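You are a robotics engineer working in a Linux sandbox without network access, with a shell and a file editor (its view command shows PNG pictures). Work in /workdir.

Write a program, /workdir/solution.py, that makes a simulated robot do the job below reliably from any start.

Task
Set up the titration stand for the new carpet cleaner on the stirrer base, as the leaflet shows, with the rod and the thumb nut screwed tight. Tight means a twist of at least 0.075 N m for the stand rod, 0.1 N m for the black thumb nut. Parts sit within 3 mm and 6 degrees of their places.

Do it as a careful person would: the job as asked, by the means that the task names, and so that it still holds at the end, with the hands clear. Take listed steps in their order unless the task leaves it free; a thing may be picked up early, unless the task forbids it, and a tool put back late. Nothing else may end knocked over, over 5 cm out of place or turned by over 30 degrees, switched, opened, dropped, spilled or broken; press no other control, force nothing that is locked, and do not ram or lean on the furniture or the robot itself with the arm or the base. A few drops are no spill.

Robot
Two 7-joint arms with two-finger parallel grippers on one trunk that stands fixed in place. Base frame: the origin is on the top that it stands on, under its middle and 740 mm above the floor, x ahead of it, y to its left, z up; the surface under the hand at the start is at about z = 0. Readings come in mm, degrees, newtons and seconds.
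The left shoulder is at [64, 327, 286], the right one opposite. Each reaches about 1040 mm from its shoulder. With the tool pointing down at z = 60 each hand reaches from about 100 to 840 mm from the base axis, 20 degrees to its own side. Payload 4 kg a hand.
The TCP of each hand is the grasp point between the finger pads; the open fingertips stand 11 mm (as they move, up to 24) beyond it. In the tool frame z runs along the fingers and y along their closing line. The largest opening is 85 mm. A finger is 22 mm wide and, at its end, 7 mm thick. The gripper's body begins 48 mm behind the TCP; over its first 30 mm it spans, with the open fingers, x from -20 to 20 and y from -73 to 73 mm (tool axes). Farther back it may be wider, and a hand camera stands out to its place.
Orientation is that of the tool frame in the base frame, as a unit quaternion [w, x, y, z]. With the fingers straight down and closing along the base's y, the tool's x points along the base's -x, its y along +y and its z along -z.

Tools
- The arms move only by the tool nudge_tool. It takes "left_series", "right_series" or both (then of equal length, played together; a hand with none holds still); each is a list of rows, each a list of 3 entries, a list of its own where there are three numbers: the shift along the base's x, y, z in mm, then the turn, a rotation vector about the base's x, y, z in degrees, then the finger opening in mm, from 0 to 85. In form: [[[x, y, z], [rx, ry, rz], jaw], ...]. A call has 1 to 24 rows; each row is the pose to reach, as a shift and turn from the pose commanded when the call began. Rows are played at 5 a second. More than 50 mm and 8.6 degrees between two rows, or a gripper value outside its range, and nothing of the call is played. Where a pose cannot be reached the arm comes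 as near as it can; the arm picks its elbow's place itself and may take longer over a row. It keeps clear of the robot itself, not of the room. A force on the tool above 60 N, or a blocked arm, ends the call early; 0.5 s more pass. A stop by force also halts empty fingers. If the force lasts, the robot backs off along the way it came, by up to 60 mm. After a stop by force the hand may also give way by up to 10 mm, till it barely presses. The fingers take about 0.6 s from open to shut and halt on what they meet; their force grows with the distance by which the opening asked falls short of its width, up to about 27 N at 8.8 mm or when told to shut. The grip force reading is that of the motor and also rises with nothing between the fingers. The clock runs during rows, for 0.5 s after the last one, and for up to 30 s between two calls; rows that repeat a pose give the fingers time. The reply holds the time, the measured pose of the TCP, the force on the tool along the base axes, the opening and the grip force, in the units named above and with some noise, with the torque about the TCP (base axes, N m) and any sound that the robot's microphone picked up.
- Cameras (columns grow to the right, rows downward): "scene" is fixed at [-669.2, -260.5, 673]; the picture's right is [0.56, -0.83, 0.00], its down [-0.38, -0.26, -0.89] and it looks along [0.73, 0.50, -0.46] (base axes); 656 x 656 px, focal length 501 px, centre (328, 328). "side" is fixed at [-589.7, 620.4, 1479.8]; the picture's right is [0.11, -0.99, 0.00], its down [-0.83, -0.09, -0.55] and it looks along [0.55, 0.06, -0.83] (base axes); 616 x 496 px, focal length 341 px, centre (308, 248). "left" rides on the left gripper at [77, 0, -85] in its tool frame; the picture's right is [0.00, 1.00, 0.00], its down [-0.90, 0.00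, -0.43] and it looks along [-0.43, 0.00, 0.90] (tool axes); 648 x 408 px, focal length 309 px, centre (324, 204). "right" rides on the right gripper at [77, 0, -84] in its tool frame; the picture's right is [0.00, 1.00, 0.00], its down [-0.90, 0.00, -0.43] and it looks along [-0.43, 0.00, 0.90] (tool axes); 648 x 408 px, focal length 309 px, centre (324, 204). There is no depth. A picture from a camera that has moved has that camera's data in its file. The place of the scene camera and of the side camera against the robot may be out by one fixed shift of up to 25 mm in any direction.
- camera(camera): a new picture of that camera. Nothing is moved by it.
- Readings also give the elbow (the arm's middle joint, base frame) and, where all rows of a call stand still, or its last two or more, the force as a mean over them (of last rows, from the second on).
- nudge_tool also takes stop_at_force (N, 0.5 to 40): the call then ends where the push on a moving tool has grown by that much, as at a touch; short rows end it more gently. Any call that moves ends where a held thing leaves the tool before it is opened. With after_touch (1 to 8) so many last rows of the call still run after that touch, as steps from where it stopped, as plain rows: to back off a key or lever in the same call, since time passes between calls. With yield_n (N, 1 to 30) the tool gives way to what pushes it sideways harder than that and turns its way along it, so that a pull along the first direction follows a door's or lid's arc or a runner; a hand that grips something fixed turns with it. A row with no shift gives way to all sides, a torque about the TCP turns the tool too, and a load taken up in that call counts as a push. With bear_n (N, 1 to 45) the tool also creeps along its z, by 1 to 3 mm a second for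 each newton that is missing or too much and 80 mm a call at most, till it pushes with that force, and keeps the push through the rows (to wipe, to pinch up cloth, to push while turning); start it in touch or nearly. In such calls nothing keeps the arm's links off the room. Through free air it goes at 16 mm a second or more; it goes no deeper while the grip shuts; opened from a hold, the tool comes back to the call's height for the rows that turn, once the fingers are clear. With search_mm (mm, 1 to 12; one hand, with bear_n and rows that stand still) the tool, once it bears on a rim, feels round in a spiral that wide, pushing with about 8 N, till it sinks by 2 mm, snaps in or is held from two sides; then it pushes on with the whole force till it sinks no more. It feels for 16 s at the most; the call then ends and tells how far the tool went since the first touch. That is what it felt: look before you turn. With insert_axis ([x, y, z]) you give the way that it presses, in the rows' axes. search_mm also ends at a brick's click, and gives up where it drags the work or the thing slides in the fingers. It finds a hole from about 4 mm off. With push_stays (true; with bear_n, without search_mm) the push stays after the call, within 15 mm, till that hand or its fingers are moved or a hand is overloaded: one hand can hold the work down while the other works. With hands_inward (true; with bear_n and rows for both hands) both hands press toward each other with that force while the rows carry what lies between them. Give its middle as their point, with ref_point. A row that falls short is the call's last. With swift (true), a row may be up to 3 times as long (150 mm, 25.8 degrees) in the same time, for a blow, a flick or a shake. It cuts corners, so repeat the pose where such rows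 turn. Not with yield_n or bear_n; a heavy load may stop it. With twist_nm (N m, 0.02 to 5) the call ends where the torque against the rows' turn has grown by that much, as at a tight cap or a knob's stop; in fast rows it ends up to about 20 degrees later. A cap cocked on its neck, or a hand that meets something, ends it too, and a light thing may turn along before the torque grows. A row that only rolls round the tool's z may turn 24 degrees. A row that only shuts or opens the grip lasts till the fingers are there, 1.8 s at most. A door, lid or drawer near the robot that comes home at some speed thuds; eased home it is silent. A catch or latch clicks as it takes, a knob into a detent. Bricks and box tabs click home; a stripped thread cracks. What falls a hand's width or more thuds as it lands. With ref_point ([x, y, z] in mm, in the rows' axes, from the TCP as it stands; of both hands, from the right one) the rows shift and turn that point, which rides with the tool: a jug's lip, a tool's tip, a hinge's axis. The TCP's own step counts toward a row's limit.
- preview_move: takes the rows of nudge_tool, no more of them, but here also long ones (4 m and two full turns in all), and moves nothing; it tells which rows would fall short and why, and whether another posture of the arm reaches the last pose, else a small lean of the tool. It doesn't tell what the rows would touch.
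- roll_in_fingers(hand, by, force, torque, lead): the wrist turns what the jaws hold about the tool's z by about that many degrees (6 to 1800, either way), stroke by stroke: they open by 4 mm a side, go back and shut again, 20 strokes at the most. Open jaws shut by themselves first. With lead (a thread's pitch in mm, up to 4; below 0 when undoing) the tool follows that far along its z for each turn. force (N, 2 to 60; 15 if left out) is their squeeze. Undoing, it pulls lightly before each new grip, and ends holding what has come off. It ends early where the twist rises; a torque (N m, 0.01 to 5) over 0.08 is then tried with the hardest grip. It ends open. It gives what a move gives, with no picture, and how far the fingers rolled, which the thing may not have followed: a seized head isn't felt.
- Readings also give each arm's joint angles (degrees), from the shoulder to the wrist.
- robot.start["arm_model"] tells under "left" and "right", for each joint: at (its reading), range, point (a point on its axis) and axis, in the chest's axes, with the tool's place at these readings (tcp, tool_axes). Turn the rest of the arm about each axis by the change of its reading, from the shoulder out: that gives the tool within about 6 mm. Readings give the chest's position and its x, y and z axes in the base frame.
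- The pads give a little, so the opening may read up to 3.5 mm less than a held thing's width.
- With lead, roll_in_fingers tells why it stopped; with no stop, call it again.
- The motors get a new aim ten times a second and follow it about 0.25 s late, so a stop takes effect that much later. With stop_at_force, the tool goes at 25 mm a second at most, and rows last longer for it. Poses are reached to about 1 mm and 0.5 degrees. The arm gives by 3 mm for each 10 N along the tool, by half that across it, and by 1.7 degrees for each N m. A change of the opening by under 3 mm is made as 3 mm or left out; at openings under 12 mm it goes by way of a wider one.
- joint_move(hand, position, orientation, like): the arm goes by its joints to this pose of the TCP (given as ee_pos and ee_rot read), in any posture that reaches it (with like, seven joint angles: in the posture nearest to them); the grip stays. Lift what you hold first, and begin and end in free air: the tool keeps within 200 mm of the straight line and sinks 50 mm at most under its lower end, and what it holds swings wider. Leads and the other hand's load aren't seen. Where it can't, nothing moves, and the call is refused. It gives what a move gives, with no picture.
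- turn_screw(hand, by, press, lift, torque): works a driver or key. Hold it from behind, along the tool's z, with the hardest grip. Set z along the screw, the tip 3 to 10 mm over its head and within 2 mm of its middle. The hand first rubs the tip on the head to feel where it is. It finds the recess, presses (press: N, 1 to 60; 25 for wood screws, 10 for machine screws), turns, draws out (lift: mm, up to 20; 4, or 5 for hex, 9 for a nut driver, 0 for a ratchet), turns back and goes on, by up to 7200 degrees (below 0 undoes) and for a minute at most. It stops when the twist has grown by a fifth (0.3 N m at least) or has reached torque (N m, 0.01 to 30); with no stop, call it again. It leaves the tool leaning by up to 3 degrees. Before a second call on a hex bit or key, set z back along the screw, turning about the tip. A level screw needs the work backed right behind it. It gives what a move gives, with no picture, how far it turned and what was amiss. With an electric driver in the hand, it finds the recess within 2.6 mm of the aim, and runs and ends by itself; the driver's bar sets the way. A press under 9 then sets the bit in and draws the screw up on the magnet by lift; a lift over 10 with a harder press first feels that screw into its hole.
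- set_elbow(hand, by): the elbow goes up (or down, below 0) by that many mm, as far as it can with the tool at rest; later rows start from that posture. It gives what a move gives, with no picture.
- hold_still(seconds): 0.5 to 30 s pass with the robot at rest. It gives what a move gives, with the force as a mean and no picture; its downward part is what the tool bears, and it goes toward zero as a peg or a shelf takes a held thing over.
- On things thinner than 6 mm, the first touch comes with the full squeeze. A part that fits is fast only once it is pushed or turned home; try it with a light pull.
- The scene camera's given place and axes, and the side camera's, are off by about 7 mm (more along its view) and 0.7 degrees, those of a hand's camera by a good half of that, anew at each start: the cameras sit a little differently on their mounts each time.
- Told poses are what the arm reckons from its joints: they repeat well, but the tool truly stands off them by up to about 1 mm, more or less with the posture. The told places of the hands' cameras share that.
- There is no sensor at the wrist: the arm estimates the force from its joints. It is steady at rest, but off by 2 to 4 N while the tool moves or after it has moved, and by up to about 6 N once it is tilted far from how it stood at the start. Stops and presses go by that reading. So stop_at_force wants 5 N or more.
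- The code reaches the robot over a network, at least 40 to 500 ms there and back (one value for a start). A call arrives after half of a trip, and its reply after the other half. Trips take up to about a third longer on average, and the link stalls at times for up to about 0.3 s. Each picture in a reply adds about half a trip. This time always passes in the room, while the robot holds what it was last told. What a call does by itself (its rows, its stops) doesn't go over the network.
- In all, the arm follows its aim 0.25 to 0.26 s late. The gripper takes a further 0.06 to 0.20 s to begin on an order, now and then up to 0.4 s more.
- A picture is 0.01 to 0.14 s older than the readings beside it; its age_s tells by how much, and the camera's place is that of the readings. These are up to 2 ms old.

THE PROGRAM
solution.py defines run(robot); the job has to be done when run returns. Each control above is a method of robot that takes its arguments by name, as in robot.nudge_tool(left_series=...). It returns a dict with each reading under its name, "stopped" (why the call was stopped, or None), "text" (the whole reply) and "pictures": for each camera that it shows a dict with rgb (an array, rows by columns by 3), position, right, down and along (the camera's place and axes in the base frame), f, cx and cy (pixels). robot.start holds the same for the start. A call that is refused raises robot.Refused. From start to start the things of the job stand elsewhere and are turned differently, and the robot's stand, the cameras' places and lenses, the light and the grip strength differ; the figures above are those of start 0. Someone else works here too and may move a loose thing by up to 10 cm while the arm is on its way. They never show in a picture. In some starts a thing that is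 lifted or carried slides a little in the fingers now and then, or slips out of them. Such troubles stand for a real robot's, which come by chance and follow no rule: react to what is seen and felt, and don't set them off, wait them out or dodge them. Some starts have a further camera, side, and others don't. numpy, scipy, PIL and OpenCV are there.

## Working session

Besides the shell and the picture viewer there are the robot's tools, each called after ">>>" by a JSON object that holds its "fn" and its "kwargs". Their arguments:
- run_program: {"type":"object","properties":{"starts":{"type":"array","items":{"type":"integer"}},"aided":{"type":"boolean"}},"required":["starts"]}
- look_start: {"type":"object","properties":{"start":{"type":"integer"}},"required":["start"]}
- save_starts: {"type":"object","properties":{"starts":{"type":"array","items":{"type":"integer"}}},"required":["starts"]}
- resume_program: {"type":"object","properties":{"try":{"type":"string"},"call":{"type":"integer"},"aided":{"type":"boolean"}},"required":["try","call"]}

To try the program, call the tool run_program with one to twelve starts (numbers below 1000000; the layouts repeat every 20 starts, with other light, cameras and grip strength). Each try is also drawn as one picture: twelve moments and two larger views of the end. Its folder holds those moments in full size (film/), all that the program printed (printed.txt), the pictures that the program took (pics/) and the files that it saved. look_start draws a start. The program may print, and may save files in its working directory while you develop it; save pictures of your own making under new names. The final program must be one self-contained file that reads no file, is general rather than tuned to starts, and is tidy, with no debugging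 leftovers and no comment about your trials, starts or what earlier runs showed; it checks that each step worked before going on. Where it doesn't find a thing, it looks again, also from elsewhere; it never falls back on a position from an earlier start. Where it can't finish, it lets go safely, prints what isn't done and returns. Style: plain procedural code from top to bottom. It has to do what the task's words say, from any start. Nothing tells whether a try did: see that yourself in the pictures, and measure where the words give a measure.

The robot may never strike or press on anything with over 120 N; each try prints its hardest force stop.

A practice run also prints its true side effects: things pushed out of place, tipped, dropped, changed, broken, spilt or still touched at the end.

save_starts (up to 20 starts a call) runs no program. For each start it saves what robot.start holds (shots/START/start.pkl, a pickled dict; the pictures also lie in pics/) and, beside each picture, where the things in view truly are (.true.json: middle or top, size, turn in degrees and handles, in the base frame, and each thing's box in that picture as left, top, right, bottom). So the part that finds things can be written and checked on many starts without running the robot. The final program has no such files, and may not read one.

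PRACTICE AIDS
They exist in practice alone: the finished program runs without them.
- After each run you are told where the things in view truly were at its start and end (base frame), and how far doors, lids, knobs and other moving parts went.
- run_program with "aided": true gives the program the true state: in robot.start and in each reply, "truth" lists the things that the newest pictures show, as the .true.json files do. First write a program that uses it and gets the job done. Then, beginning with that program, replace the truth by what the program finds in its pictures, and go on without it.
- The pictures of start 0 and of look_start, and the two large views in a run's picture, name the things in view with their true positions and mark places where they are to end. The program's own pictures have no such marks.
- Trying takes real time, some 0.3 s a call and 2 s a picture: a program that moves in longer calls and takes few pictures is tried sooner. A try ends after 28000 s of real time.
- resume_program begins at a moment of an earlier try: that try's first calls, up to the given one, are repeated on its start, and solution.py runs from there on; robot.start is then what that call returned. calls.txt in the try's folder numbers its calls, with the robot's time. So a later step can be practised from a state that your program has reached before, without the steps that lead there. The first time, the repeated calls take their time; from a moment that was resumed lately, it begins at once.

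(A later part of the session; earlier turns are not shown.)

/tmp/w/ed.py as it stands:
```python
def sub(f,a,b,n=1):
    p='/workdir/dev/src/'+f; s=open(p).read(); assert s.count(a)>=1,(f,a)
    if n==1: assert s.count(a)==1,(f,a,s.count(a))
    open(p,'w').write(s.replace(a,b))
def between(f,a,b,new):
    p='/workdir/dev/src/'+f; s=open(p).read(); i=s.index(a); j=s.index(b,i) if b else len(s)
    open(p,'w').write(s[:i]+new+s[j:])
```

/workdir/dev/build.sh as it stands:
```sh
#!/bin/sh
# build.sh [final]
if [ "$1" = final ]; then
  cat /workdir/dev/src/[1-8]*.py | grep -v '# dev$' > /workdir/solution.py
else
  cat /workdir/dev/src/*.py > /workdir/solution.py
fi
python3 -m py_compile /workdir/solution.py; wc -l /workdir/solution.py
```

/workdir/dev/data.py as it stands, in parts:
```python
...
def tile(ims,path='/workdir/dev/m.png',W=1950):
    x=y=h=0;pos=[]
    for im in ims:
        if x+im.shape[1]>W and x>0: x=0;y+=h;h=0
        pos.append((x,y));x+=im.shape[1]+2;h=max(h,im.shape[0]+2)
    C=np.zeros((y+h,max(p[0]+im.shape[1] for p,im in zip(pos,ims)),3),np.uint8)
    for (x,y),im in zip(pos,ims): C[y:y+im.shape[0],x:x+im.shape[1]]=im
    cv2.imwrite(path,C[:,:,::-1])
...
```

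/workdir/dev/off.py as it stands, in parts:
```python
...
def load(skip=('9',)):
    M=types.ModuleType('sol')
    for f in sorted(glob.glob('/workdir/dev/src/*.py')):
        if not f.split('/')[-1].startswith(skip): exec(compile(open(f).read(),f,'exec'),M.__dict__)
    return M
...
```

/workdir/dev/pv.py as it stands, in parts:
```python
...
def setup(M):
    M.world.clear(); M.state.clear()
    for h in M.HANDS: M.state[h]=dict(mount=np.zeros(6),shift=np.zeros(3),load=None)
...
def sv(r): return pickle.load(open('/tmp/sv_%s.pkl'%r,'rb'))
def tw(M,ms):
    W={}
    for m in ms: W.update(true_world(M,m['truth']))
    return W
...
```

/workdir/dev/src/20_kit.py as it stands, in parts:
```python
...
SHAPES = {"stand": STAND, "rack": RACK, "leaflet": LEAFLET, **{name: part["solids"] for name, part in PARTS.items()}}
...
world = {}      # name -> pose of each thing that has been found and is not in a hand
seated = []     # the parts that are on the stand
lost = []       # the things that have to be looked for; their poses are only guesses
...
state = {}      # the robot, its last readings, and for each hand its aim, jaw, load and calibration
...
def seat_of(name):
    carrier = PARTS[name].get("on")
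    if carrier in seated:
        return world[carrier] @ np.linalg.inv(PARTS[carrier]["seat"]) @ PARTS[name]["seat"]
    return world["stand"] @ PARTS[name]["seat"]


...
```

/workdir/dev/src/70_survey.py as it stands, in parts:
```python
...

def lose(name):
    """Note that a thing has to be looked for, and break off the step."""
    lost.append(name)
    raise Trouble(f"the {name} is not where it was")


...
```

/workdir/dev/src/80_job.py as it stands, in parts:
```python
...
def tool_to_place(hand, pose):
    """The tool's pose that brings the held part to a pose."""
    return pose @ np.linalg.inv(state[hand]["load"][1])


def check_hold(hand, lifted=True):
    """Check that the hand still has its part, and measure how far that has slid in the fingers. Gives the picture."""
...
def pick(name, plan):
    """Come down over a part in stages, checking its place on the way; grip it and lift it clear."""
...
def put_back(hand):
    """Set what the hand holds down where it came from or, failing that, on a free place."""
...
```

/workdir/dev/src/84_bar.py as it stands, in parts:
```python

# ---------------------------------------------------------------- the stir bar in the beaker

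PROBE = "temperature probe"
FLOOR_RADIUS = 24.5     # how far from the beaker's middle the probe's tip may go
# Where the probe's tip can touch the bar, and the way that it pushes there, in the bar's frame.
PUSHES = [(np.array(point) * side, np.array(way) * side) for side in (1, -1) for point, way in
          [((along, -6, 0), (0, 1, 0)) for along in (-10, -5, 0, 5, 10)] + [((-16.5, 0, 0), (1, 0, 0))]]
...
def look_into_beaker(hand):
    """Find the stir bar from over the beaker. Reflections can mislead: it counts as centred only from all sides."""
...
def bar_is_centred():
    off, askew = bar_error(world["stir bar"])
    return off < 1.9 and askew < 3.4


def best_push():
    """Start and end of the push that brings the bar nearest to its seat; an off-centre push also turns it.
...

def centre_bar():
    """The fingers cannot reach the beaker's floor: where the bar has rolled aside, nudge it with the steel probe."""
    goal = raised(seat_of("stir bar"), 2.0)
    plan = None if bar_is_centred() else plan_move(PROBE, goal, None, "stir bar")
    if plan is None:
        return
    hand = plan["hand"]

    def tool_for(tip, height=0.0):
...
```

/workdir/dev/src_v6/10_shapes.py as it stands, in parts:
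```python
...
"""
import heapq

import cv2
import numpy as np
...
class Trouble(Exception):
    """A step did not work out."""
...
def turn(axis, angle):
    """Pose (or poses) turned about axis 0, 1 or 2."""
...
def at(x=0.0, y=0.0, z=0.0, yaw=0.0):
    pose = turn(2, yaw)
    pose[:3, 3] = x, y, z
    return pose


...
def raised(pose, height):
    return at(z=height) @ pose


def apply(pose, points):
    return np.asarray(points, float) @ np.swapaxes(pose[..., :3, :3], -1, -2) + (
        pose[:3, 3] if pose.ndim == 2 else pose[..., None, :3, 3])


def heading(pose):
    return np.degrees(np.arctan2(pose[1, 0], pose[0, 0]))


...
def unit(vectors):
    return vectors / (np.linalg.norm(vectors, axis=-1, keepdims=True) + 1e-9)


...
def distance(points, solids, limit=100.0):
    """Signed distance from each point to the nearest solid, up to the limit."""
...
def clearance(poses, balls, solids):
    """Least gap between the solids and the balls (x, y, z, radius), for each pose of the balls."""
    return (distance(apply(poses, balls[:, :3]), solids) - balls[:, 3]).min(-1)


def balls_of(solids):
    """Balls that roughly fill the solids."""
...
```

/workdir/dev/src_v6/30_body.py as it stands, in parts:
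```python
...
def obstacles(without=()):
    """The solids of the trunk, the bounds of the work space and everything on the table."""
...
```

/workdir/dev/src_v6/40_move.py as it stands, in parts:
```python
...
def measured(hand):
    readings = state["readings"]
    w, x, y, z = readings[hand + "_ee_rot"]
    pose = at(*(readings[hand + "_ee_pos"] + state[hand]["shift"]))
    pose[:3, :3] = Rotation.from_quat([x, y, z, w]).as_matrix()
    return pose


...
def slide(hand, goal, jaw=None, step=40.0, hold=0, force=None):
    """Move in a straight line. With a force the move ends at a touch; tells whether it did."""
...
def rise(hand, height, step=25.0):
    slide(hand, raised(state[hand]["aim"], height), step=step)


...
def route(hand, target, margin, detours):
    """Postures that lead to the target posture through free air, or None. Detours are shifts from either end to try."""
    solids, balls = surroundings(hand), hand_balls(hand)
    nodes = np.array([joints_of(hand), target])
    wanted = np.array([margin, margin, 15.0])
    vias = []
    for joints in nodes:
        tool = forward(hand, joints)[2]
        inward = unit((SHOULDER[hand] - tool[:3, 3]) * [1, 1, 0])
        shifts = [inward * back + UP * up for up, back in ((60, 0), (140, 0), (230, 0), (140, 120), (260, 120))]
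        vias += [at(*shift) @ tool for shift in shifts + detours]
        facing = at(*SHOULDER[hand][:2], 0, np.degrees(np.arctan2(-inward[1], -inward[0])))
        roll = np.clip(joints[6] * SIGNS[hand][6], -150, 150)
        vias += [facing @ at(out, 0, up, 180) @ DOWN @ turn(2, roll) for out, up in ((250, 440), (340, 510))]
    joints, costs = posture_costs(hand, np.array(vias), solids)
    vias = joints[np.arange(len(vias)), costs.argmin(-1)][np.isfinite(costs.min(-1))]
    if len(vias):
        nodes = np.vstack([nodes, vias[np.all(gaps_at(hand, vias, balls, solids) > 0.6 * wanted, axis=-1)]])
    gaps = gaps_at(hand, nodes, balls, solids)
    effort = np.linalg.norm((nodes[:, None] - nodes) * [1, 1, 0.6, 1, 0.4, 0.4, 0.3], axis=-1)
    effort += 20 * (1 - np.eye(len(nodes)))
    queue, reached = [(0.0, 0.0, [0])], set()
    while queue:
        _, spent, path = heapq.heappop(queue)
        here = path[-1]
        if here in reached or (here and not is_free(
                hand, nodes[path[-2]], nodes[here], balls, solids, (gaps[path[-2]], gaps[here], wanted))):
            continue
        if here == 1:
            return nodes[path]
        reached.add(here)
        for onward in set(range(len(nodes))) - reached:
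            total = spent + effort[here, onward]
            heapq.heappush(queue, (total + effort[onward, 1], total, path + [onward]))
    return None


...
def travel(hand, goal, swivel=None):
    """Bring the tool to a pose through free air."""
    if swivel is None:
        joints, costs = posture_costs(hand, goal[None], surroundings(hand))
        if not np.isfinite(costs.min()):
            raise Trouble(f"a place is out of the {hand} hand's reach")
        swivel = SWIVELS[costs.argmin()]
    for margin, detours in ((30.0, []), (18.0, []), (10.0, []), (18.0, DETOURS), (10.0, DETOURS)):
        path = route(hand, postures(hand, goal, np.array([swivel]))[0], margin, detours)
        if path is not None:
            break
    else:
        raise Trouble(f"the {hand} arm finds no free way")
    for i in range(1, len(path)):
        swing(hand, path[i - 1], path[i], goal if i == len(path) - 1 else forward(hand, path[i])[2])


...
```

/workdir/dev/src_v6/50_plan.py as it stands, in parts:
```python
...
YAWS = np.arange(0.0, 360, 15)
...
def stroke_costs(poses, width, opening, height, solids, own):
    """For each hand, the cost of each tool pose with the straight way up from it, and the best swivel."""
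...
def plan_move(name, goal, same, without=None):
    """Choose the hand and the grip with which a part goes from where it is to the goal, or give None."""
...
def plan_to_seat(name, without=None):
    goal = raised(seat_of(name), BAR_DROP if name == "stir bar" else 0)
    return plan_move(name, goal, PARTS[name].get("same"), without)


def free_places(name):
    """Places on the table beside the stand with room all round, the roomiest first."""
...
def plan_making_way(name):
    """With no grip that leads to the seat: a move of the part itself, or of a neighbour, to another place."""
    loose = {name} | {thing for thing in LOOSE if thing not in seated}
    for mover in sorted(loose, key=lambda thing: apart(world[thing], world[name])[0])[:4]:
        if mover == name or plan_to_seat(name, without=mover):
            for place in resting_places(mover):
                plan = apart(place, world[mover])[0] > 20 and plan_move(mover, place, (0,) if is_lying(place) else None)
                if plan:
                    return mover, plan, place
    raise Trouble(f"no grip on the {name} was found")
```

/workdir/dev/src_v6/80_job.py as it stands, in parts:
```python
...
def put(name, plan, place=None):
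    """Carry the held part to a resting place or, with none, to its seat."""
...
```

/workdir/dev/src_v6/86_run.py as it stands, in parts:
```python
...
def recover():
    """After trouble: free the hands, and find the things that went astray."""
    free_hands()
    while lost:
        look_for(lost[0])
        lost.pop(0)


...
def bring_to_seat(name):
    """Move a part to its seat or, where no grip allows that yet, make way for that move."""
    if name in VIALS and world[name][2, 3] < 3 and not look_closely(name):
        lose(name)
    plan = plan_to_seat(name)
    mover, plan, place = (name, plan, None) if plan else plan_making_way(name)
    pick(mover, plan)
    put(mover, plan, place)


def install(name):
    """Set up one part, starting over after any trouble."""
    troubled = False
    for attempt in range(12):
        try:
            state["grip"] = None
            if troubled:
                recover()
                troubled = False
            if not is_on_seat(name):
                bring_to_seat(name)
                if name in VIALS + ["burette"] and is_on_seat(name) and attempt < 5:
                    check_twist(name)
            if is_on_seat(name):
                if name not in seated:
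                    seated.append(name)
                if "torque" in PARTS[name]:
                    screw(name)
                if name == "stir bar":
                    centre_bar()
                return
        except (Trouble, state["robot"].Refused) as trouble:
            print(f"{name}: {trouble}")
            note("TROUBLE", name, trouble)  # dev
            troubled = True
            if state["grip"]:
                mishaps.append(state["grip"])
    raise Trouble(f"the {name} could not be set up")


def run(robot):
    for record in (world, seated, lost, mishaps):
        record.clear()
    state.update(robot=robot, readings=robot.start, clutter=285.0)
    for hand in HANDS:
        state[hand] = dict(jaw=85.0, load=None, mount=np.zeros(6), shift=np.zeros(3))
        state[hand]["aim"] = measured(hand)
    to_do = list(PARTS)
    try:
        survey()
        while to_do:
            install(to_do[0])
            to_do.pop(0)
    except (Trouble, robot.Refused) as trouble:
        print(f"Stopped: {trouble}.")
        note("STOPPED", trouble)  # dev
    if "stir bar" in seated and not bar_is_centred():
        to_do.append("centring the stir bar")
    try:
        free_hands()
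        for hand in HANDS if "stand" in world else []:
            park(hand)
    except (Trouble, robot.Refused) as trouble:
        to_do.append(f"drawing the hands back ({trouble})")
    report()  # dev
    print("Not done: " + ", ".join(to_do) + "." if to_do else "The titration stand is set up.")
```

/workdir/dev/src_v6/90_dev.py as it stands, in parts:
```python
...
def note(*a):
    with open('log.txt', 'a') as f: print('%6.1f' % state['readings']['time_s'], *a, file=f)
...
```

```bash
cd /tmp/w; cat mc0.txt; cat > p6.py <<'EOF'
from ed import *
between('84_bar.py','def centre_bar():',None,'''def poke(hand, probe, shift, swivel):
    """Lower the held probe to a pose, push by a level shift unless its tip has stopped too high, and rise again."""
    travel(hand, raised(tool_to_place(hand, probe), POKE_HOVER), swivel)
    check_hold(hand)
    tool = tool_to_place(hand, probe)
    slide(hand, raised(tool, POKE_HOVER))
    if slide(hand, tool, step=4, force=7):
        note("  touched %.1f" % (measured(hand)[2, 3] - tool[2, 3]), state["readings"][hand + "_ft_force"])  # dev
        rise(hand, 1.5)
    height = state[hand]["aim"][2, 3] - tool[2, 3]
    if height < 4.5:
        slide(hand, at(*shift[:2], height) @ tool, step=1.0, force=7)
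        slide(hand, at(*-unit(shift)) @ state[hand]["aim"])
    rise(hand, POKE_HOVER - height)


def centre_bar():
    """The fingers cannot reach the beaker's floor: where the bar has rolled aside, nudge it with the steel probe."""
    goal = raised(seat_of("stir bar"), 2.0)
    plan = None if bar_is_centred() else plan_move(PROBE, goal, None, "stir bar")
    if plan is None:
        return
    hand, probe = plan["hand"], goal @ turn(2, plan["turn"])
    pick(PROBE, plan)
    travel(hand, raised(tool_to_place(hand, probe), POKE_HOVER), plan["swivels"][1])
    look_into_beaker(hand)
    for _ in range(20):
        if bar_is_centred():
            break
        start, end = best_push()
        poke(hand, at(*(start - goal[:3, 3])[:2]) @ probe, end - start, plan["swivels"][1])
        look_into_beaker(hand)
    put_back(hand)


def way_out():
    """Where to set the probe down, and the push that sends the bar towards the nearest place where it has a grip."""
    bar, solids = world["stir bar"], obstacles(without=["stir bar"])
    for reach, slant, (point, way) in itertools.product((30, 60, 90, 120), (0, 20, -20), PUSHES):
        probe, way = at(*apply(bar, point - 4 * way)[:2], 2.5), apply(turn(2, heading(bar) + slant), way)
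        path = probe[:3, 3] + way * np.arange(0, reach + 35, 3)[:, None]
        if not point[:2].all() and distance(path, solids).min() > 5:
            world["stir bar"] = at(*reach * way) @ bar
            has_grip = plan_to_seat("stir bar")
            world["stir bar"] = bar
            if has_grip:
                return probe, min(reach + 10, 50) * way
    raise Trouble("the stir bar lies out of reach")


def rake_bar():
    """Where the bar lies in a gap that is too narrow for the hand, push it on with the steel probe."""
    probe, shift = way_out()
    plan = plan_move(PROBE, at(*shift / 2) @ probe, None, "stir bar")
    if plan is None:
        raise Trouble("the probe does not reach the stir bar")
    hand, probes = plan["hand"], probe @ turn(2, YAWS)
    tools = np.array([at(*shift * share) @ probes @ plan["grip"] for share in np.linspace(0, 1, 5)])
    costs, swivels = stroke_costs(tools, plan["width"], plan["width"], POKE_HOVER, obstacles(without=[PROBE]), [])
    best = costs[hand].sum(0).argmin()
    note("  rake", probe[:2, 3], shift, costs[hand][:, best])  # dev
    if not np.isfinite(costs[hand][:, best]).all():
        raise Trouble("the probe has no room to push the stir bar")
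    pick(PROBE, plan)
    lost.append("stir bar")
    poke(hand, probes[best], shift, swivels[hand][0, best])
    recover()
''')
sub('84_bar.py','''FLOOR_RADIUS = 24.5 ''','''POKE_HOVER = 105.0      # how high the probe's tip is carried between two pushes
FLOOR_RADIUS = 24.5 ''')
sub('84_bar.py','the stir bar in the beaker\n','the stir bar\n')
sub('10_shapes.py','import heapq\n','import heapq\nimport itertools\n')
sub('50_plan.py','''    raise Trouble(f"no grip on the {name} was found")''','''    return None''')
between('86_run.py','    mover, plan, place = (name, plan, None)','def install','''    move = (name, plan, None) if plan else plan_making_way(name)
    if move:
        pick(*move[:2])
        put(*move)
    elif name == "stir bar":
        rake_bar()
    else:
        lost.append(name)
        raise Trouble(f"no grip on the {name} was found")


''')
EOF
python3 p6.py; cat > g2.py <<'EOF'
import sys; sys.path.insert(0,'/workdir/dev')
from pv import *
M=load(); M.note=print
M.pick=lambda n,p: print('pick',p['hand'],p['tilt'],p['cost']); M.poke=lambda *a:None; M.recover=lambda:None
for x,y,a in [(70,-71,34),(66,-60,55),(67,-75,48),(40,-90,100),(80,-55,140),(85,-45,70)]:
    setup(M); M.seated.clear(); M.world.update(tw(M,sv('017_start8')))
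    for n in list(M.PARTS)[:3]: M.world[n]=M.seat_of(n); M.seated.append(n)
    n='stir bar'; M.world[n]=M.at(x,y,0,a); t=time.time()
    print(x,y,a,bool(M.plan_to_seat(n)))
    try: M.rake_bar()
    except M.Trouble as e: print(e)
    print('%.0fs'%(time.time()-t))
EOF
python3 g2.py
```

```text
39 017_start4 stir bar [293. 153.] way yellow vial
75 017_start8 stir bar [ 67. -75.] NONE
85 017_start9 electrode head [514. 243.] way electrode head
102 021_start11 stir bar [270. 295.] way stir bar
168 021_start18 burette arm [177. 340.] way burette arm
180 021_start19 green vial [910. 355.] way green vial
255 017_start8 stir bar [ 66. -61.] NONE
278 021_start10 yellow vial [114. 468.] way yellow vial
282 021_start11 stir bar [176. 327.] way stir bar
312 021_start14 burette arm [841. 383.] NONE
345 021_start18 stir bar [-55.  79.] way stir bar
396 017_start3 green vial [634. 362.] way green vial
435 017_start8 stir bar [ 71. -51.] NONE
516 021_start17 stir bar [ 148. -170.] way stir bar
525 021_start18 stir bar [60. 74.] way stir bar
done 540 4
70 -71 34 False
  rake [ 87.   -59.54] [-48.51 -12.1    0.  ] [2.75 0.83 0.76 0.92 1.1 ]
pick left -6.0 3.1278384353502817
1s
66 -60 55 False
  rake [ 54.24 -76.79] [12.94 48.3   0.  ] [2.68 3.67 4.    inf  inf]
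the probe has no room to push the stir bar
1s
67 -75 48 False
  rake [ 53.28 -90.23] [18.73 46.36  0.  ] [2.42 1.05 1.06 1.84 3.09]
pick left -12.0 3.0436118322017247
1s
40 -90 100 False
  rake [ 49.85 -88.26] [-49.24  -8.68   0.  ] [1.17 1.1  1.16 1.35 1.58]
pick left 12.0 3.115108666786361
1s
80 -55 140 False
  rake [ 73.57 -62.66] [25.71 30.64  0.  ] [1.17 1.04 1.67 1.84 2.06]
pick left -6.0 3.7770489224429444
1s
85 -45 70 False
the stir bar lies out of reach
0s
```

```bash
cd /tmp/w; cat > p7.py <<'EOF'
from ed import *
between('84_bar.py','def way_out():',None,'''def ways_out():
    """Poses for the probe, with the pushes that send the bar towards a place where it has a grip; the nearest first."""
    bar, solids, place = world["stir bar"], obstacles(without=["stir bar"]), free_places("stir bar")[0]
    for reach, slant, (point, way) in itertools.product((30, 60, 90, 120), (0, 20, -20), PUSHES):
        probe, way = at(*apply(bar, point - 4 * way)[:2], 2.5), apply(turn(2, heading(bar) + slant), way)
        path = probe[:3, 3] + way * np.arange(0, reach + 35, 3)[:, None]
        if not point[:2].all() and distance(path, solids).min() > 5:
            world["stir bar"] = at(*reach * way) @ bar
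            has_grip = plan_move("stir bar", place, None)
            world["stir bar"] = bar
            if has_grip:
                yield probe, min(reach + 10, 50) * way


def rake_bar():
    """Where the bar lies in a gap that is too narrow for the hand, push it on with the steel probe."""
    for probe, shift in ways_out():
        plan = plan_move(PROBE, at(*shift / 2) @ probe, None, "stir bar")
        if plan:
            hand, probes, width = plan["hand"], probe @ turn(2, YAWS), plan["width"]
            tools = np.array([at(*shift * share) @ probes @ plan["grip"] for share in np.linspace(0, 1, 5)])
            costs, swivels = stroke_costs(tools, width, width, POKE_HOVER, obstacles(without=[PROBE]), [])
            best = costs[hand].sum(0).argmin()
            note("  rake", probe[:2, 3], shift, costs[hand][:, best])  # dev
            if np.isfinite(costs[hand][:, best]).all():
                pick(PROBE, plan)
                lost.append("stir bar")
                poke(hand, probes[best], shift, swivels[hand][0, best])
                recover()
                return
    lose("stir bar", "lies out of reach")
''')
sub('70_survey.py','''def lose(name):
    """Note that a thing has to be looked for, and break off the step."""
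    lost.append(name)
    raise Trouble(f"the {name} is not where it was")''','''def lose(name, why="is not where it was"):
    """Note that a thing has to be looked for, and break off the step."""
    lost.append(name)
    raise Trouble(f"the {name} {why}")''')
sub('86_run.py','''        lost.append(name)
        raise Trouble(f"no grip on the {name} was found")''','''        lose(name, "lies out of reach")''')
EOF
python3 p7.py; python3 g2.py; cd /workdir; python3 - <<'EOF'
import sys; sys.path.insert(0,'dev')
from data import *
tile([cv2.imread(f)[:,:,::-1] for f in ('start0/pics/000_side.png','start0/pics/000_scene.png')])
EOF
```

```text
70 -71 34 False
  rake [ 87.   -59.54] [-48.51 -12.1    0.  ] [2.75 0.83 0.76 0.92 1.1 ]
pick left -6.0 3.1278384353502817
1s
66 -60 55 False
  rake [ 54.24 -76.79] [28.68 40.96  0.  ] [4.47 1.54 1.54 4.31  inf]
  rake [ 54.24 -76.79] [12.94 48.3   0.  ] [2.68 3.67 4.    inf  inf]
  rake [ 77.76 -43.21] [-40.96 -28.68   0.  ] [3.43 2.99 3.57 2.41 1.74]
pick left -12.0 3.503648186489729
2s
67 -75 48 False
  rake [ 53.28 -90.23] [18.73 46.36  0.  ] [2.42 1.05 1.06 1.84 3.09]
pick left -12.0 3.0436118322017247
1s
40 -90 100 False
  rake [ 49.85 -88.26] [-49.24  -8.68   0.  ] [1.17 1.1  1.16 1.35 1.58]
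pick left 12.0 3.115108666786361
1s
80 -55 140 False
  rake [ 73.57 -62.66] [25.71 30.64  0.  ] [1.17 1.04 1.67 1.84 2.06]
pick left -6.0 3.7770489224429444
1s
85 -45 70 False
the stir bar lies out of reach
1s
```

View /workdir/dev/m.png

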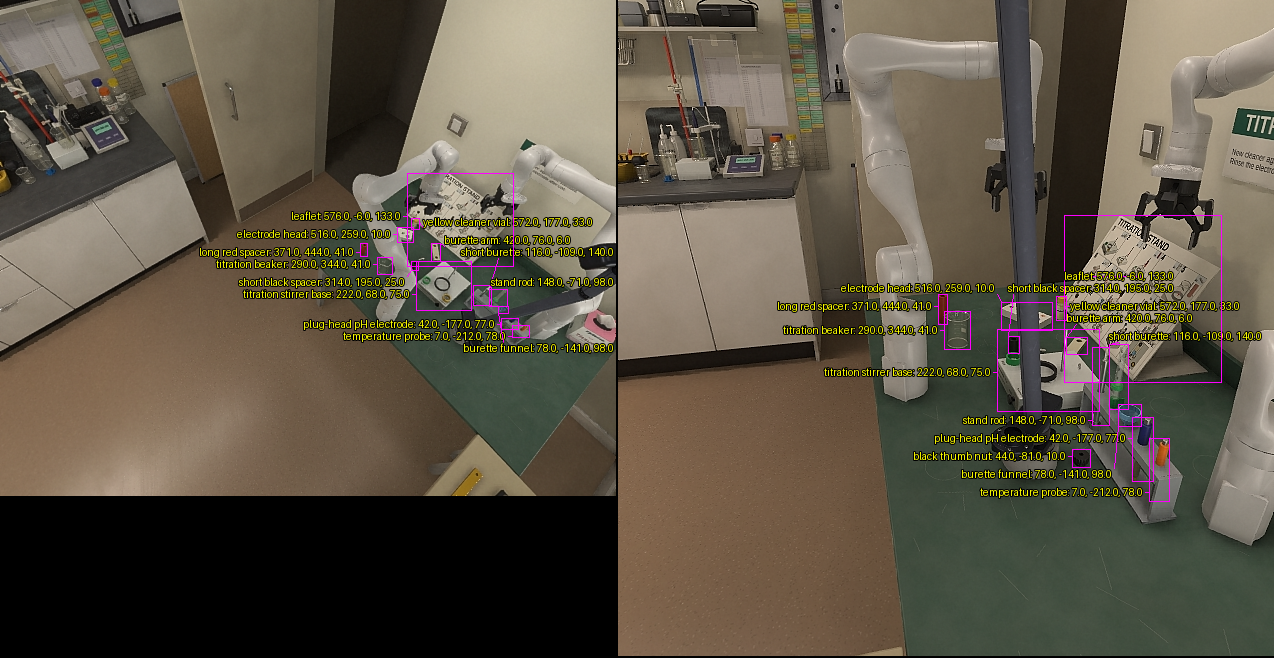

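```bash
cd /tmp/w; python3 - <<'EOF'
from ed import *
sub('84_bar.py','itertools.product((30, 60, 90, 120), (0, 20, -20), PUSHES)','itertools.product(range(30, 181, 30), (0, 15, -15, 30, -30), PUSHES)')
EOF
cat > g3.py <<'EOF'
import sys; sys.path.insert(0,'/workdir/dev')
from pv import *
M=load(); M.note=lambda *a:None
M.pick=lambda n,p: None; M.poke=lambda h,p,s,w: print('   push',s[:2].round(),end=''); M.recover=lambda:None
rng=np.random.default_rng(1); k=0
while k<22:
    setup(M); M.seated.clear(); M.world.update(tw(M,sv('017_start8')))
    for n in list(M.PARTS)[:3]: M.world[n]=M.seat_of(n); M.seated.append(n)
    n='stir bar'; p=M.at(rng.uniform(20,160),rng.uniform(-110,40),0,rng.uniform(0,180)); t=time.time()
    if M.clearance(p,M.balls_of(M.SHAPES[n]),M.obstacles(without=[n]))<6: continue
    M.world[n]=p
    if M.plan_to_seat(n) or M.plan_making_way(n): continue
    k+=1; print(p[:2,3].round(),'%.0f'%M.heading(p),end='')
    try: M.rake_bar()
    except M.Trouble as e: print('  ',e,end='')
    print(' %.0fs'%(time.time()-t))
EOF
python3 g3.py
```

```text
[ 48. -71.] 135   push [-35. -35.] 1s
[ 59. -37.] 177   the stir bar lies out of reach 6s
[155.  -1.] 97   push [-30.  40.] 2s
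[ 59. -86.] 175   push [-23. -33.] 1s
[129. -18.] 165   push [-39.  10.] 1s
[ 47. -98.] 154   push [-26. -30.] 1s
[136.  23.] 119   push [ -1. -40.] 1s
[ 43. -54.] 57   push [37. 33.] 3s
[122. -12.] 78   push [-37.  34.] 2s
[ 68. -28.] 35   the stir bar lies out of reach 10s
[ 30. -71.] 137   push [-34. -37.] 1s
[ 79. -10.] 82   the stir bar lies out of reach 8s
[102.  16.] 131   push [ 26. -30.] 1s
[ 71. -43.] 66   the stir bar lies out of reach 6s
[ 35. -80.] 51   push [-37.  16.] 1s
[ 64. -63.] 104   push [-49. -12.] 2s
[126. -20.] 165   push [-13.  48.] 1s
[117. -35.] 14   push [-24.  44.] 1s
[ 46. -51.] 42   the stir bar lies out of reach 9s
[108.  -6.] 94   push [-16.  47.] 2s
[ 63. -51.] 169   push [-22. -45.] 1s
[48. 38.] 136   the stir bar lies out of reach 12s
```

```bash
cd /workdir; python3 dev/resume.py 027_start8 682 1; tail -3 runs/036_start68/calls.txt; tail -3 runs/027_start8/calls.txt
```

```text
1889 /workdir/solution.py
t 681.5 look_from: ['stand rod', 'long red spacer', 'beaker'] call ['194', '682.0', 's', 'camera']
246 663.4 s hold_still
247 663.5 s camera
248 670.1 s joint_move
193 681.5 s joint_move
194 682.0 s camera
195 688.8 s joint_move
```

>>> {"fn": "resume_program", "kwargs": {"try": "027_start8", "call": 194, "aided": true}}

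```text
start 8: the program ran to its end; ended at 2158 s after 602 calls; force stops 0; side effects: none; picture: runs/040_start8/film.png
truly, at the start (base frame, mm): titration beaker middle [343.0, 226.0, 41.0], turned -93.0 degrees; long red spacer middle [401.0, 353.0, 41.0], turned 13.0 degrees; short black spacer middle [195.0, 235.0, 25.0], turned -173.0 degrees; electrode head middle [494.0, 176.0, 10.0], turned -159.0 degrees; plug-head pH electrode middle [42.0, -177.0, 77.0], turned -135.0 degrees; temperature probe middle [7.0, -212.0, 78.0], turned -135.0 degrees; short burette middle [116.0, -109.0, 140.0], turned -135.0 degrees; burette arm middle [420.0, 472.0, 6.0], turned -111.0 degrees; burette funnel middle [78.0, -141.0, 98.0], turned -135.0 degrees; green cleaner vial middle [597.0, 200.0, 33.0], turned -1.0 degrees; yellow cleaner vial middle [673.0, 278.0, 33.0], turned 119.0 degrees; stand rod middle [149.0, -71.0, 98.0], turned -135.0 degrees; black thumb nut middle [374.0, 18.0, 10.0], turned 152.0 degrees; leaflet middle [545.0, -42.0, 133.0], turned -136.0 degrees; titration stirrer base middle [222.0, 68.0, 75.0], turned -135.0 degrees; light switch rocker middle [838.0, 82.0, 453.0], turned to 7.0 degrees (shut -7.0, open 7.0)
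truly, at the end (base frame, mm): titration beaker middle [212.0, 78.0, 86.0], turned -134.0 degrees; large stir bar middle [212.0, 78.0, 53.0], turned -133.0 degrees; long red spacer middle [276.0, 15.0, 86.0], turned 52.0 degrees; short black spacer middle [195.0, 235.0, 25.0], turned -173.0 degrees; electrode head middle [494.0, 176.0, 10.0], turned -159.0 degrees; plug-head pH electrode middle [43.0, -177.0, 77.0], turned -135.0 degrees; temperature probe middle [-56.0, -107.0, 7.0], turned 100.0 degrees; short burette middle [116.0, -109.0, 140.0], turned -135.0 degrees; burette arm middle [420.0, 472.0, 6.0], turned -111.0 degrees; burette funnel middle [78.0, -141.0, 98.0], turned -135.0 degrees; green cleaner vial middle [597.0, 200.0, 33.0], turned -1.0 degrees; yellow cleaner vial middle [673.0, 278.0, 33.0], turned 119.0 degrees; stand rod middle [276.0, 14.0, 137.0], turned -91.0 degrees; black thumb nut middle [374.0, 18.0, 10.0], turned 152.0 degrees; leaflet middle [545.0, -42.0, 133.0], turned -136.0 degrees
truly, parts that move: light switch rocker turns from -7 (shut) to 7 (open) degrees: 7 at the start, 7 to 7 on the way, 7 at the end
stir bar: the left arm finds no free way
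stir bar: the left arm finds no free way
stir bar: the left arm finds no free way
stir bar: stopped (left hand): the held thing left the tool; the commanded pose is now the measured one
stir bar: the left arm finds no free way
stir bar: the left arm finds no free way
The titration stand is set up.
```

```bash
cd /workdir; cut -c1-170 runs/040_start8/log.txt | grep -v "stand 0\." | head -120
```

```text
 682.0   rake [ 80.2 -44.2] [-47.5 -15.7   0. ] [3.7 2.  1.3 1.  1. ]
 682.0 plan temperature probe left tilt 6.0 cost 3.9 (0, 108) 32 [0. 0.]
 703.0     recognise temperature probe 0.87 err [ 0.3 -0.8  0. ] yaw 0 tilt 0
 706.4     recognise temperature probe 0.77 err [ 0.4 -0.6  0. ] yaw 0 tilt 0
 714.3     hold temperature probe 0.60 op 13.6 [-0.  0.  0.] err [ 0.4 -0.6  0. ] yaw 0 tilt 0
 718.7     hold temperature probe 0.69 op 13.3 [-0.   0.4 -0.1] err [ 0.2  0.  -0.7] yaw 0 tilt 0
 729.1     hold temperature probe 0.64 op 13.3 [-0.  -0.8 -0.7] err [ 0.2 -0.1 -1.3] yaw 1 tilt 0
 781.0     down -0.7 lag [-0.2 -0.6] [-0.9 -1.1] [0.7, 1.6, 4.4] None
 811.3     find stir bar  0.54 0.92 err [-0.2 -0.7  0. ] yaw -180 tilt 0
 857.7 TROUBLE stir bar the left arm finds no free way
 898.2     find stir bar  0.47 0.94 err [-0.3 -0.8  0. ] yaw 179 tilt 0
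 944.8 TROUBLE stir bar the left arm finds no free way
 985.1     find stir bar  0.47 0.94 err [-0.1 -0.5  0. ] yaw -180 tilt 0
1031.6 TROUBLE stir bar the left arm finds no free way
1072.0     find stir bar  0.43 0.94 err [-0.3 -0.7  0. ] yaw 180 tilt 0
1150.9     find stir bar  0.50 0.68 err [-0.3 -0.4  0. ] yaw 2 tilt 0
1150.9   rake [ 50.3 -81.7] [30.3 39.8  0. ] [2.3 1.  0.8 1.1 4.1]
1150.9 plan temperature probe left tilt -6.0 cost 3.2 (0, 108) 32 [0. 0.]
1172.0     recognise temperature probe 0.82 err [ 0.1 -0.1  0. ] yaw 1 tilt 0
1176.1     recognise temperature probe 0.82 err [-0.1 -0.2  0. ] yaw 1 tilt 0
1183.9     hold temperature probe 0.64 op 13.6 [-0.  -0.9  0. ] err [ 0.6 -0.8  0. ] yaw 1 tilt 1
1188.3     hold temperature probe 0.75 op 13.6 [-0.   0.1 -0.2] err [ 0.5 -0.1 -0.7] yaw 1 tilt 0
1196.5     hold temperature probe 0.79 op 13.6 [ 0.   0.1 -0.5] err [ 0.   0.5 -0.7] yaw 1 tilt 0
1245.5     down -0.6 lag [0.2 0.5] [-0.  -0.1] [1.3, 1.1, 3.5] None
1274.6     find stir bar  0.33 0.91 err [ 0.3 -0.6  0. ] yaw 0 tilt 0
1341.4     find stir bar  0.58 0.93 err [-0.  -0.4  0. ] yaw 0 tilt 0
1396.2     find stir bar  0.40 0.83 err [ 0.2 -0.3  0. ] yaw 1 tilt 0
1396.2   rake [ 77.9 -45. ] [20.1 34.6  0. ] [3.9 4.1 3.5 4.2 2.1]
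1396.2 plan temperature probe left tilt -6.0 cost 5.8 (0, 108) 32 [0. 0.]
1411.5     recognise temperature probe 0.81 err [ 0.4 -0.7  0. ] yaw 1 tilt 0
1414.9     recognise temperature probe 0.85 err [ 0.2 -0.7  0. ] yaw 1 tilt 0
1423.1     hold temperature probe 0.61 op 13.6 [-0.  -0.7 -0. ] err [ 0.7 -1.2 -0. ] yaw 1 tilt 1
1427.5     hold temperature probe 0.76 op 13.6 [0.  0.3 0.3] err [ 0.4 -1.1  0.6] yaw 1 tilt 1
1438.4     hold temperature probe 0.81 op 13.6 [-0.   0.4 -1.8] err [-0.3  0.  -1.2] yaw 2 tilt 0
1470.6   arrival left 57.132712767609384 0.9800821606370422 stopped (left hand): the held thing left the tool; the commanded pose is now the measured one time_s: 1470.6
left_ee_pos: [13.7, -179.5, 297.5]
left_ee_rot: [-0.043, -0.386, 0.921, -0.014]
left_ft_force: [1.0, 0.4, -1.9]
left_ft_torque: [-0.03, 0.09, -0.08]
left_opening: 0.0
left_grasp_force: 19.8
left_joint angles: [90.3, 25.9, -4.0, 75.0, -2.0, 75.4, 41.1]
left_elbow: [65.1, 146.8, 664.9]
right_ee_pos: [309.2, -228.7, 400.1]
right_ee_rot: [0.001, 0.981, 0.192, 0.0]
right_ft_force: [-3.3,
1470.6 TROUBLE stir bar stopped (left hand): the held thing left the tool; the commanded pose is now the measured one
1584.6     find stir bar  0.54 0.94 err [-0.4  0.3  0. ] yaw 0 tilt 0
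1620.6     find stir bar  0.76 0.75 err [-0.   0.1  0. ] yaw -179 tilt 0
1681.0     find temperature probe lying 0.54 0.85 err [65.2  9.7  9.7] yaw -90 tilt 90
1681.0     find temperature probe lying 0.54 0.37 err [-62.2 -11.2   6.9] yaw -91 tilt 90
1681.0     find temperature probe lying 0.49 0.38 err [-76.  -23.6   6.8] yaw -86 tilt 90
1681.0     find temperature probe lying 0.49 0.54 err [46.1  6.4  9.2] yaw -90 tilt 90
1681.0     find temperature probe lying 0.47 0.85 err [65.2  9.7  9.7] yaw -90 tilt 90
1681.0     find temperature probe lying 0.47 0.39 err [-54.4  -5.6   5.4] yaw -96 tilt 90
1730.8     find temperature probe lying 0.58 0.79 err [63.8 11.   8.3] yaw -90 tilt 90
1730.8     find temperature probe lying 0.58 0.36 err [-53.2 -19.6  10.5] yaw 99 tilt 90
1730.8     find temperature probe lying 0.54 0.78 err [63.8 11.   8.2] yaw -90 tilt 90
1730.8     find temperature probe lying 0.54 0.42 err [-62.3 -14.5   7.4] yaw -88 tilt 90
1730.8     find temperature probe lying 0.46 0.42 err [39.8  6.7  8.6] yaw -90 tilt 90
1730.8     find temperature probe lying 0.46 0.35 err [-88.9 -10.6   9.4] yaw 90 tilt 90
1730.8 plan stir bar right tilt -24.0 cost 17.0 (0, 4) 16 [30.  0.]
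1756.7     recognise stir bar 0.80 err [0.6 0.7 0. ] yaw -180 tilt 0
1760.6     recognise stir bar 0.71 err [0.6 0.9 0. ] yaw 179 tilt 0
1768.0     hold stir bar 0.35 op 8.4 [ 0. -0.  0.] err [ 0.6  0.9 -0. ] yaw 178 tilt 1
1772.3     hold stir bar 0.35 op 8.4 [ 0. -0.  0.] err [ 0.8  0.2 -0.1] yaw 178 tilt 1
1787.4     hold stir bar 0.35 op 8.4 [-0. -0.  0.] err [ 1.1 -0.8 -0. ] yaw 178 tilt 1
1804.2     down -0.0 lag [ 0.2 -0.2] [0.3 0.3] [-1.8, 0.6, 6.1] None
1810.9 SEAT stir bar err [   1.2   -1.  -100. ] yaw 178 tilt 1
1812.4     recognise stir bar 0.80 err [0. 0. 0.] yaw 179 tilt 0
1812.4 plan stir bar right tilt 0.0 cost 7.4 (0, 4) 26 [0. 0.]
1821.1     recognise stir bar 0.73 err [-0.1  0.2  0. ] yaw 178 tilt 0
1825.6     recognise stir bar 0.68 err [-0.1 -0.   0. ] yaw 179 tilt 0
1833.8     hold stir bar 0.35 op 8.4 [ 0. -0. -0.] err [ 0. -1.  0.] yaw -179 tilt 2
1838.1     hold stir bar 0.35 op 8.4 [0. 0. 0.] err [ 0.2 -0.7  0. ] yaw -179 tilt 2
1846.0     hold stir bar 0.35 op 8.4 [0. 0. 0.] err [ 0.5 -0.5  0.3] yaw -180 tilt 2
1857.0 SEAT stir bar err [  0.9  -1.  -89. ] yaw -180 tilt 2
1862.1   in beaker 1 0.82 [ 3.8 -5.3] 4.0 err [-0.6 -1.   2. ] yaw 0 tilt 45
1862.1   refined [ 3.5 -5.5] 4.5 err [-0.6 -0.7  2. ] yaw 1 tilt 45
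1862.1 plan temperature probe left tilt 48.0 cost 6.0 (0, 106) 32 [15.  0.]
1871.0 TROUBLE stir bar the left arm finds no free way
1871.0 plan temperature probe left tilt -48.0 cost 6.4 (0, 106) 32 [ 15. -15.]
1878.7 TROUBLE stir bar the left arm finds no free way
1878.7 plan temperature probe right tilt -48.0 cost 7.0 (0, 106) 32 [15. 15.]
1900.2     recognise temperature probe 0.84 err [65.3 11.1  8.3] yaw -90 tilt 90
1904.0     recognise temperature probe 0.86 err [65.7 10.8  8.3] yaw -90 tilt 90
1911.3     hold temperature probe 0.79 op 13.3 [-0.   0.4  0. ] err [65.7 11.1  8.3] yaw -110 tilt 90
1915.7     hold temperature probe 0.76 op 13.3 [ 0.  -0.4 -0.7] err [65.9 11.6  8.2] yaw -118 tilt 90
1943.5     hold temperature probe 0.69 op 13.3 [-0.  -0.  -2.7] err [-39.2  11.7   2. ] yaw 15 tilt 38
1943.5   in beaker 1 0.77 [ 4.9 -5.4] 3.0 err [-1.8 -1.4  2. ] yaw -1 tilt 45
1943.5   refined [ 4.  -5.7] 5.5 err [-1.4 -0.5  2. ] yaw 2 tilt 45
1943.5   push [ 0.  -9.5  0. ] [ 0. -0.  0.] 3.9
1951.0     hold temperature probe 0.79 op 13.3 [-0.   0.   0.4] err [ 0.3 -0.1 -3.4] yaw 12 tilt 0
1972.8     hold temperature probe 0.68 op 13.3 [ 0.   0.1 -0.8] err [-39.7  11.    1.4] yaw 15 tilt 38
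1972.8   in beaker 1 0.88 [ 2.5 -1.8] 4.0 err [0.5 0.9 2. ] yaw -1 tilt 45
1972.8   refined [ 2.7 -1.8] 4.0 err [0.3 0.7 2. ] yaw -1 tilt 45
1972.8   push [20.  0.  0.] [14.  0.  0.] 2.4
1980.2     hold temperature probe 0.75 op 13.3 [ 0.  -0.2  0.3] err [ 1.   0.4 -3.9] yaw 12 tilt 0
2001.2     hold temperature probe 0.78 op 13.3 [-0.   0.2  0.1] err [-38.9  11.3   2.5] yaw 15 tilt 38
2001.2   in beaker 1 0.83 [ 0.5 -2.1] 4.0 err [0.7 0.2 2. ] yaw 0 tilt 45
2001.2   refined [ 0.3 -2.3] 4.5 err [0.7 0.6 2. ] yaw 1 tilt 45
2001.2   push [-5.  -9.5  0. ] [-5.  -3.5  0. ] 0.5
2008.6     hold temperature probe 0.78 op 13.3 [ 0.  -0.4 -0.2] err [ 0.9  0.4 -3.9] yaw 12 tilt 0
2029.9     hold temperature probe 0.74 op 13.3 [0.  0.1 0. ] err [-39.3  10.9   2.1] yaw 15 tilt 38
2029.9   in beaker 1 0.82 [ 0.5 -1.2] 3.5 err [0.4 0.7 2. ] yaw 1 tilt 45
2029.9   refined [ 0.5 -1.2] 3.5 err [0.4 0.7 2. ] yaw 1 tilt 45
2029.9   push [-5.  -9.5  0. ] [-5.  -4.5  0. ] 0.5
2037.3     hold temperature probe 0.77 op 13.3 [ 0.  -0.1  0.1] err [ 1.4 -0.2 -4. ] yaw 12 tilt 0
2058.2     hold temperature probe 0.77 op 13.3 [-0.  -0.   0.7] err [-38.7  11.4   2.4] yaw 15 tilt 37
2058.2   in beaker 1 0.87 [ 0.8 -1.3] 2.5 err [0.3 0.8 2. ] yaw -0 tilt 45
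2058.2   refined [ 0.8 -1.3] 3.0 err [0.3 0.8 2. ] yaw 0 tilt 45
2062.2     hold temperature probe 0.52 op 13.3 [-0.   0.2  0.7] err [-38.5  10.7   2.9] yaw 15 tilt 38
2062.2   in beaker 2 0.90 [ 0.8 -1.5] 2.5 err [0.3 0.7 2. ] yaw -0 tilt 45
2062.2   refined [ 0.8 -1.5] 3.5 err [0.3 0.7 2. ] yaw 1 tilt 45
2062.2   push [-5.  -9.5  0. ] [-5.  -4.5  0. ] 0.7
2069.8     hold temperature probe 0.63 op 13.3 [-0.  -0.3 -0.1] err [ 0.6 -0.  -2.1] yaw 12 tilt 0
2090.8     hold temperature probe 0.80 op 13.3 [-0.   0.4 -0.1] err [-38.8  11.3   2.9] yaw 15 tilt 37
2090.8   in beaker 1 0.89 [ 0.5 -0.2] 2.0 err [0.2 0.  2. ] yaw 0 tilt 45
2090.8   refined [ 0.3 -0.5] 2.5 err [0.2 0.4 2. ] yaw 1 tilt 45
2094.6     hold temperature probe 0.60 op 13.3 [ 0.  -0.1 -1.7] err [-39.3  10.8   2.2] yaw 15 tilt 37
```

View /workdir/runs/040_start8/film.png

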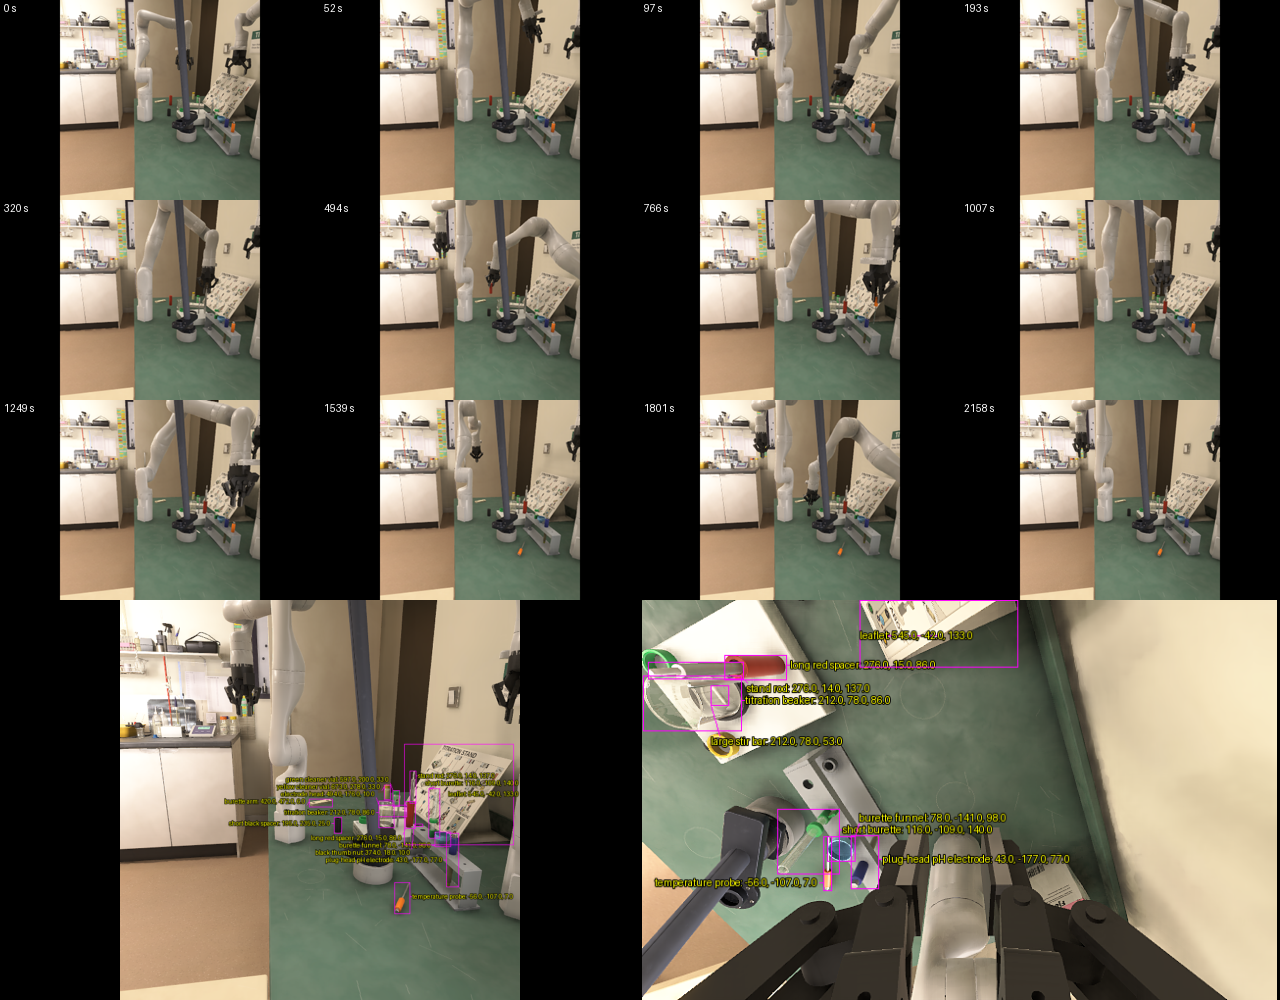

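```bash
cd /tmp/w; cat > p8.py <<'EOF'
from ed import *
sub('40_move.py','''    """Postures that lead to the target posture through free air, or None. Detours are shifts from either end to try."""''','''    """Postures that lead to the target posture through free air, or None.

    Detours are further shifts from either end to try; with them, the way that the arm came is tried as well.
    """''')
sub('40_move.py','''    if len(vias):
''','''    if detours:
        vias = np.vstack([vias, *state[hand]["trail"]])
    if len(vias):
''')
sub('40_move.py','''    for i in range(1, len(path)):
''','''    state[hand]["trail"] = state[hand]["trail"][-8:] + [path[1:]]
    for i in range(1, len(path)):
''')
sub('86_run.py','load=None, mount','load=None, trail=[], mount')
sub('86_run.py','for attempt in range(12):','for attempt in range(18):')
EOF
python3 p8.py; cd /workdir; sh dev/build.sh
```

```text
1895 /workdir/solution.py
```

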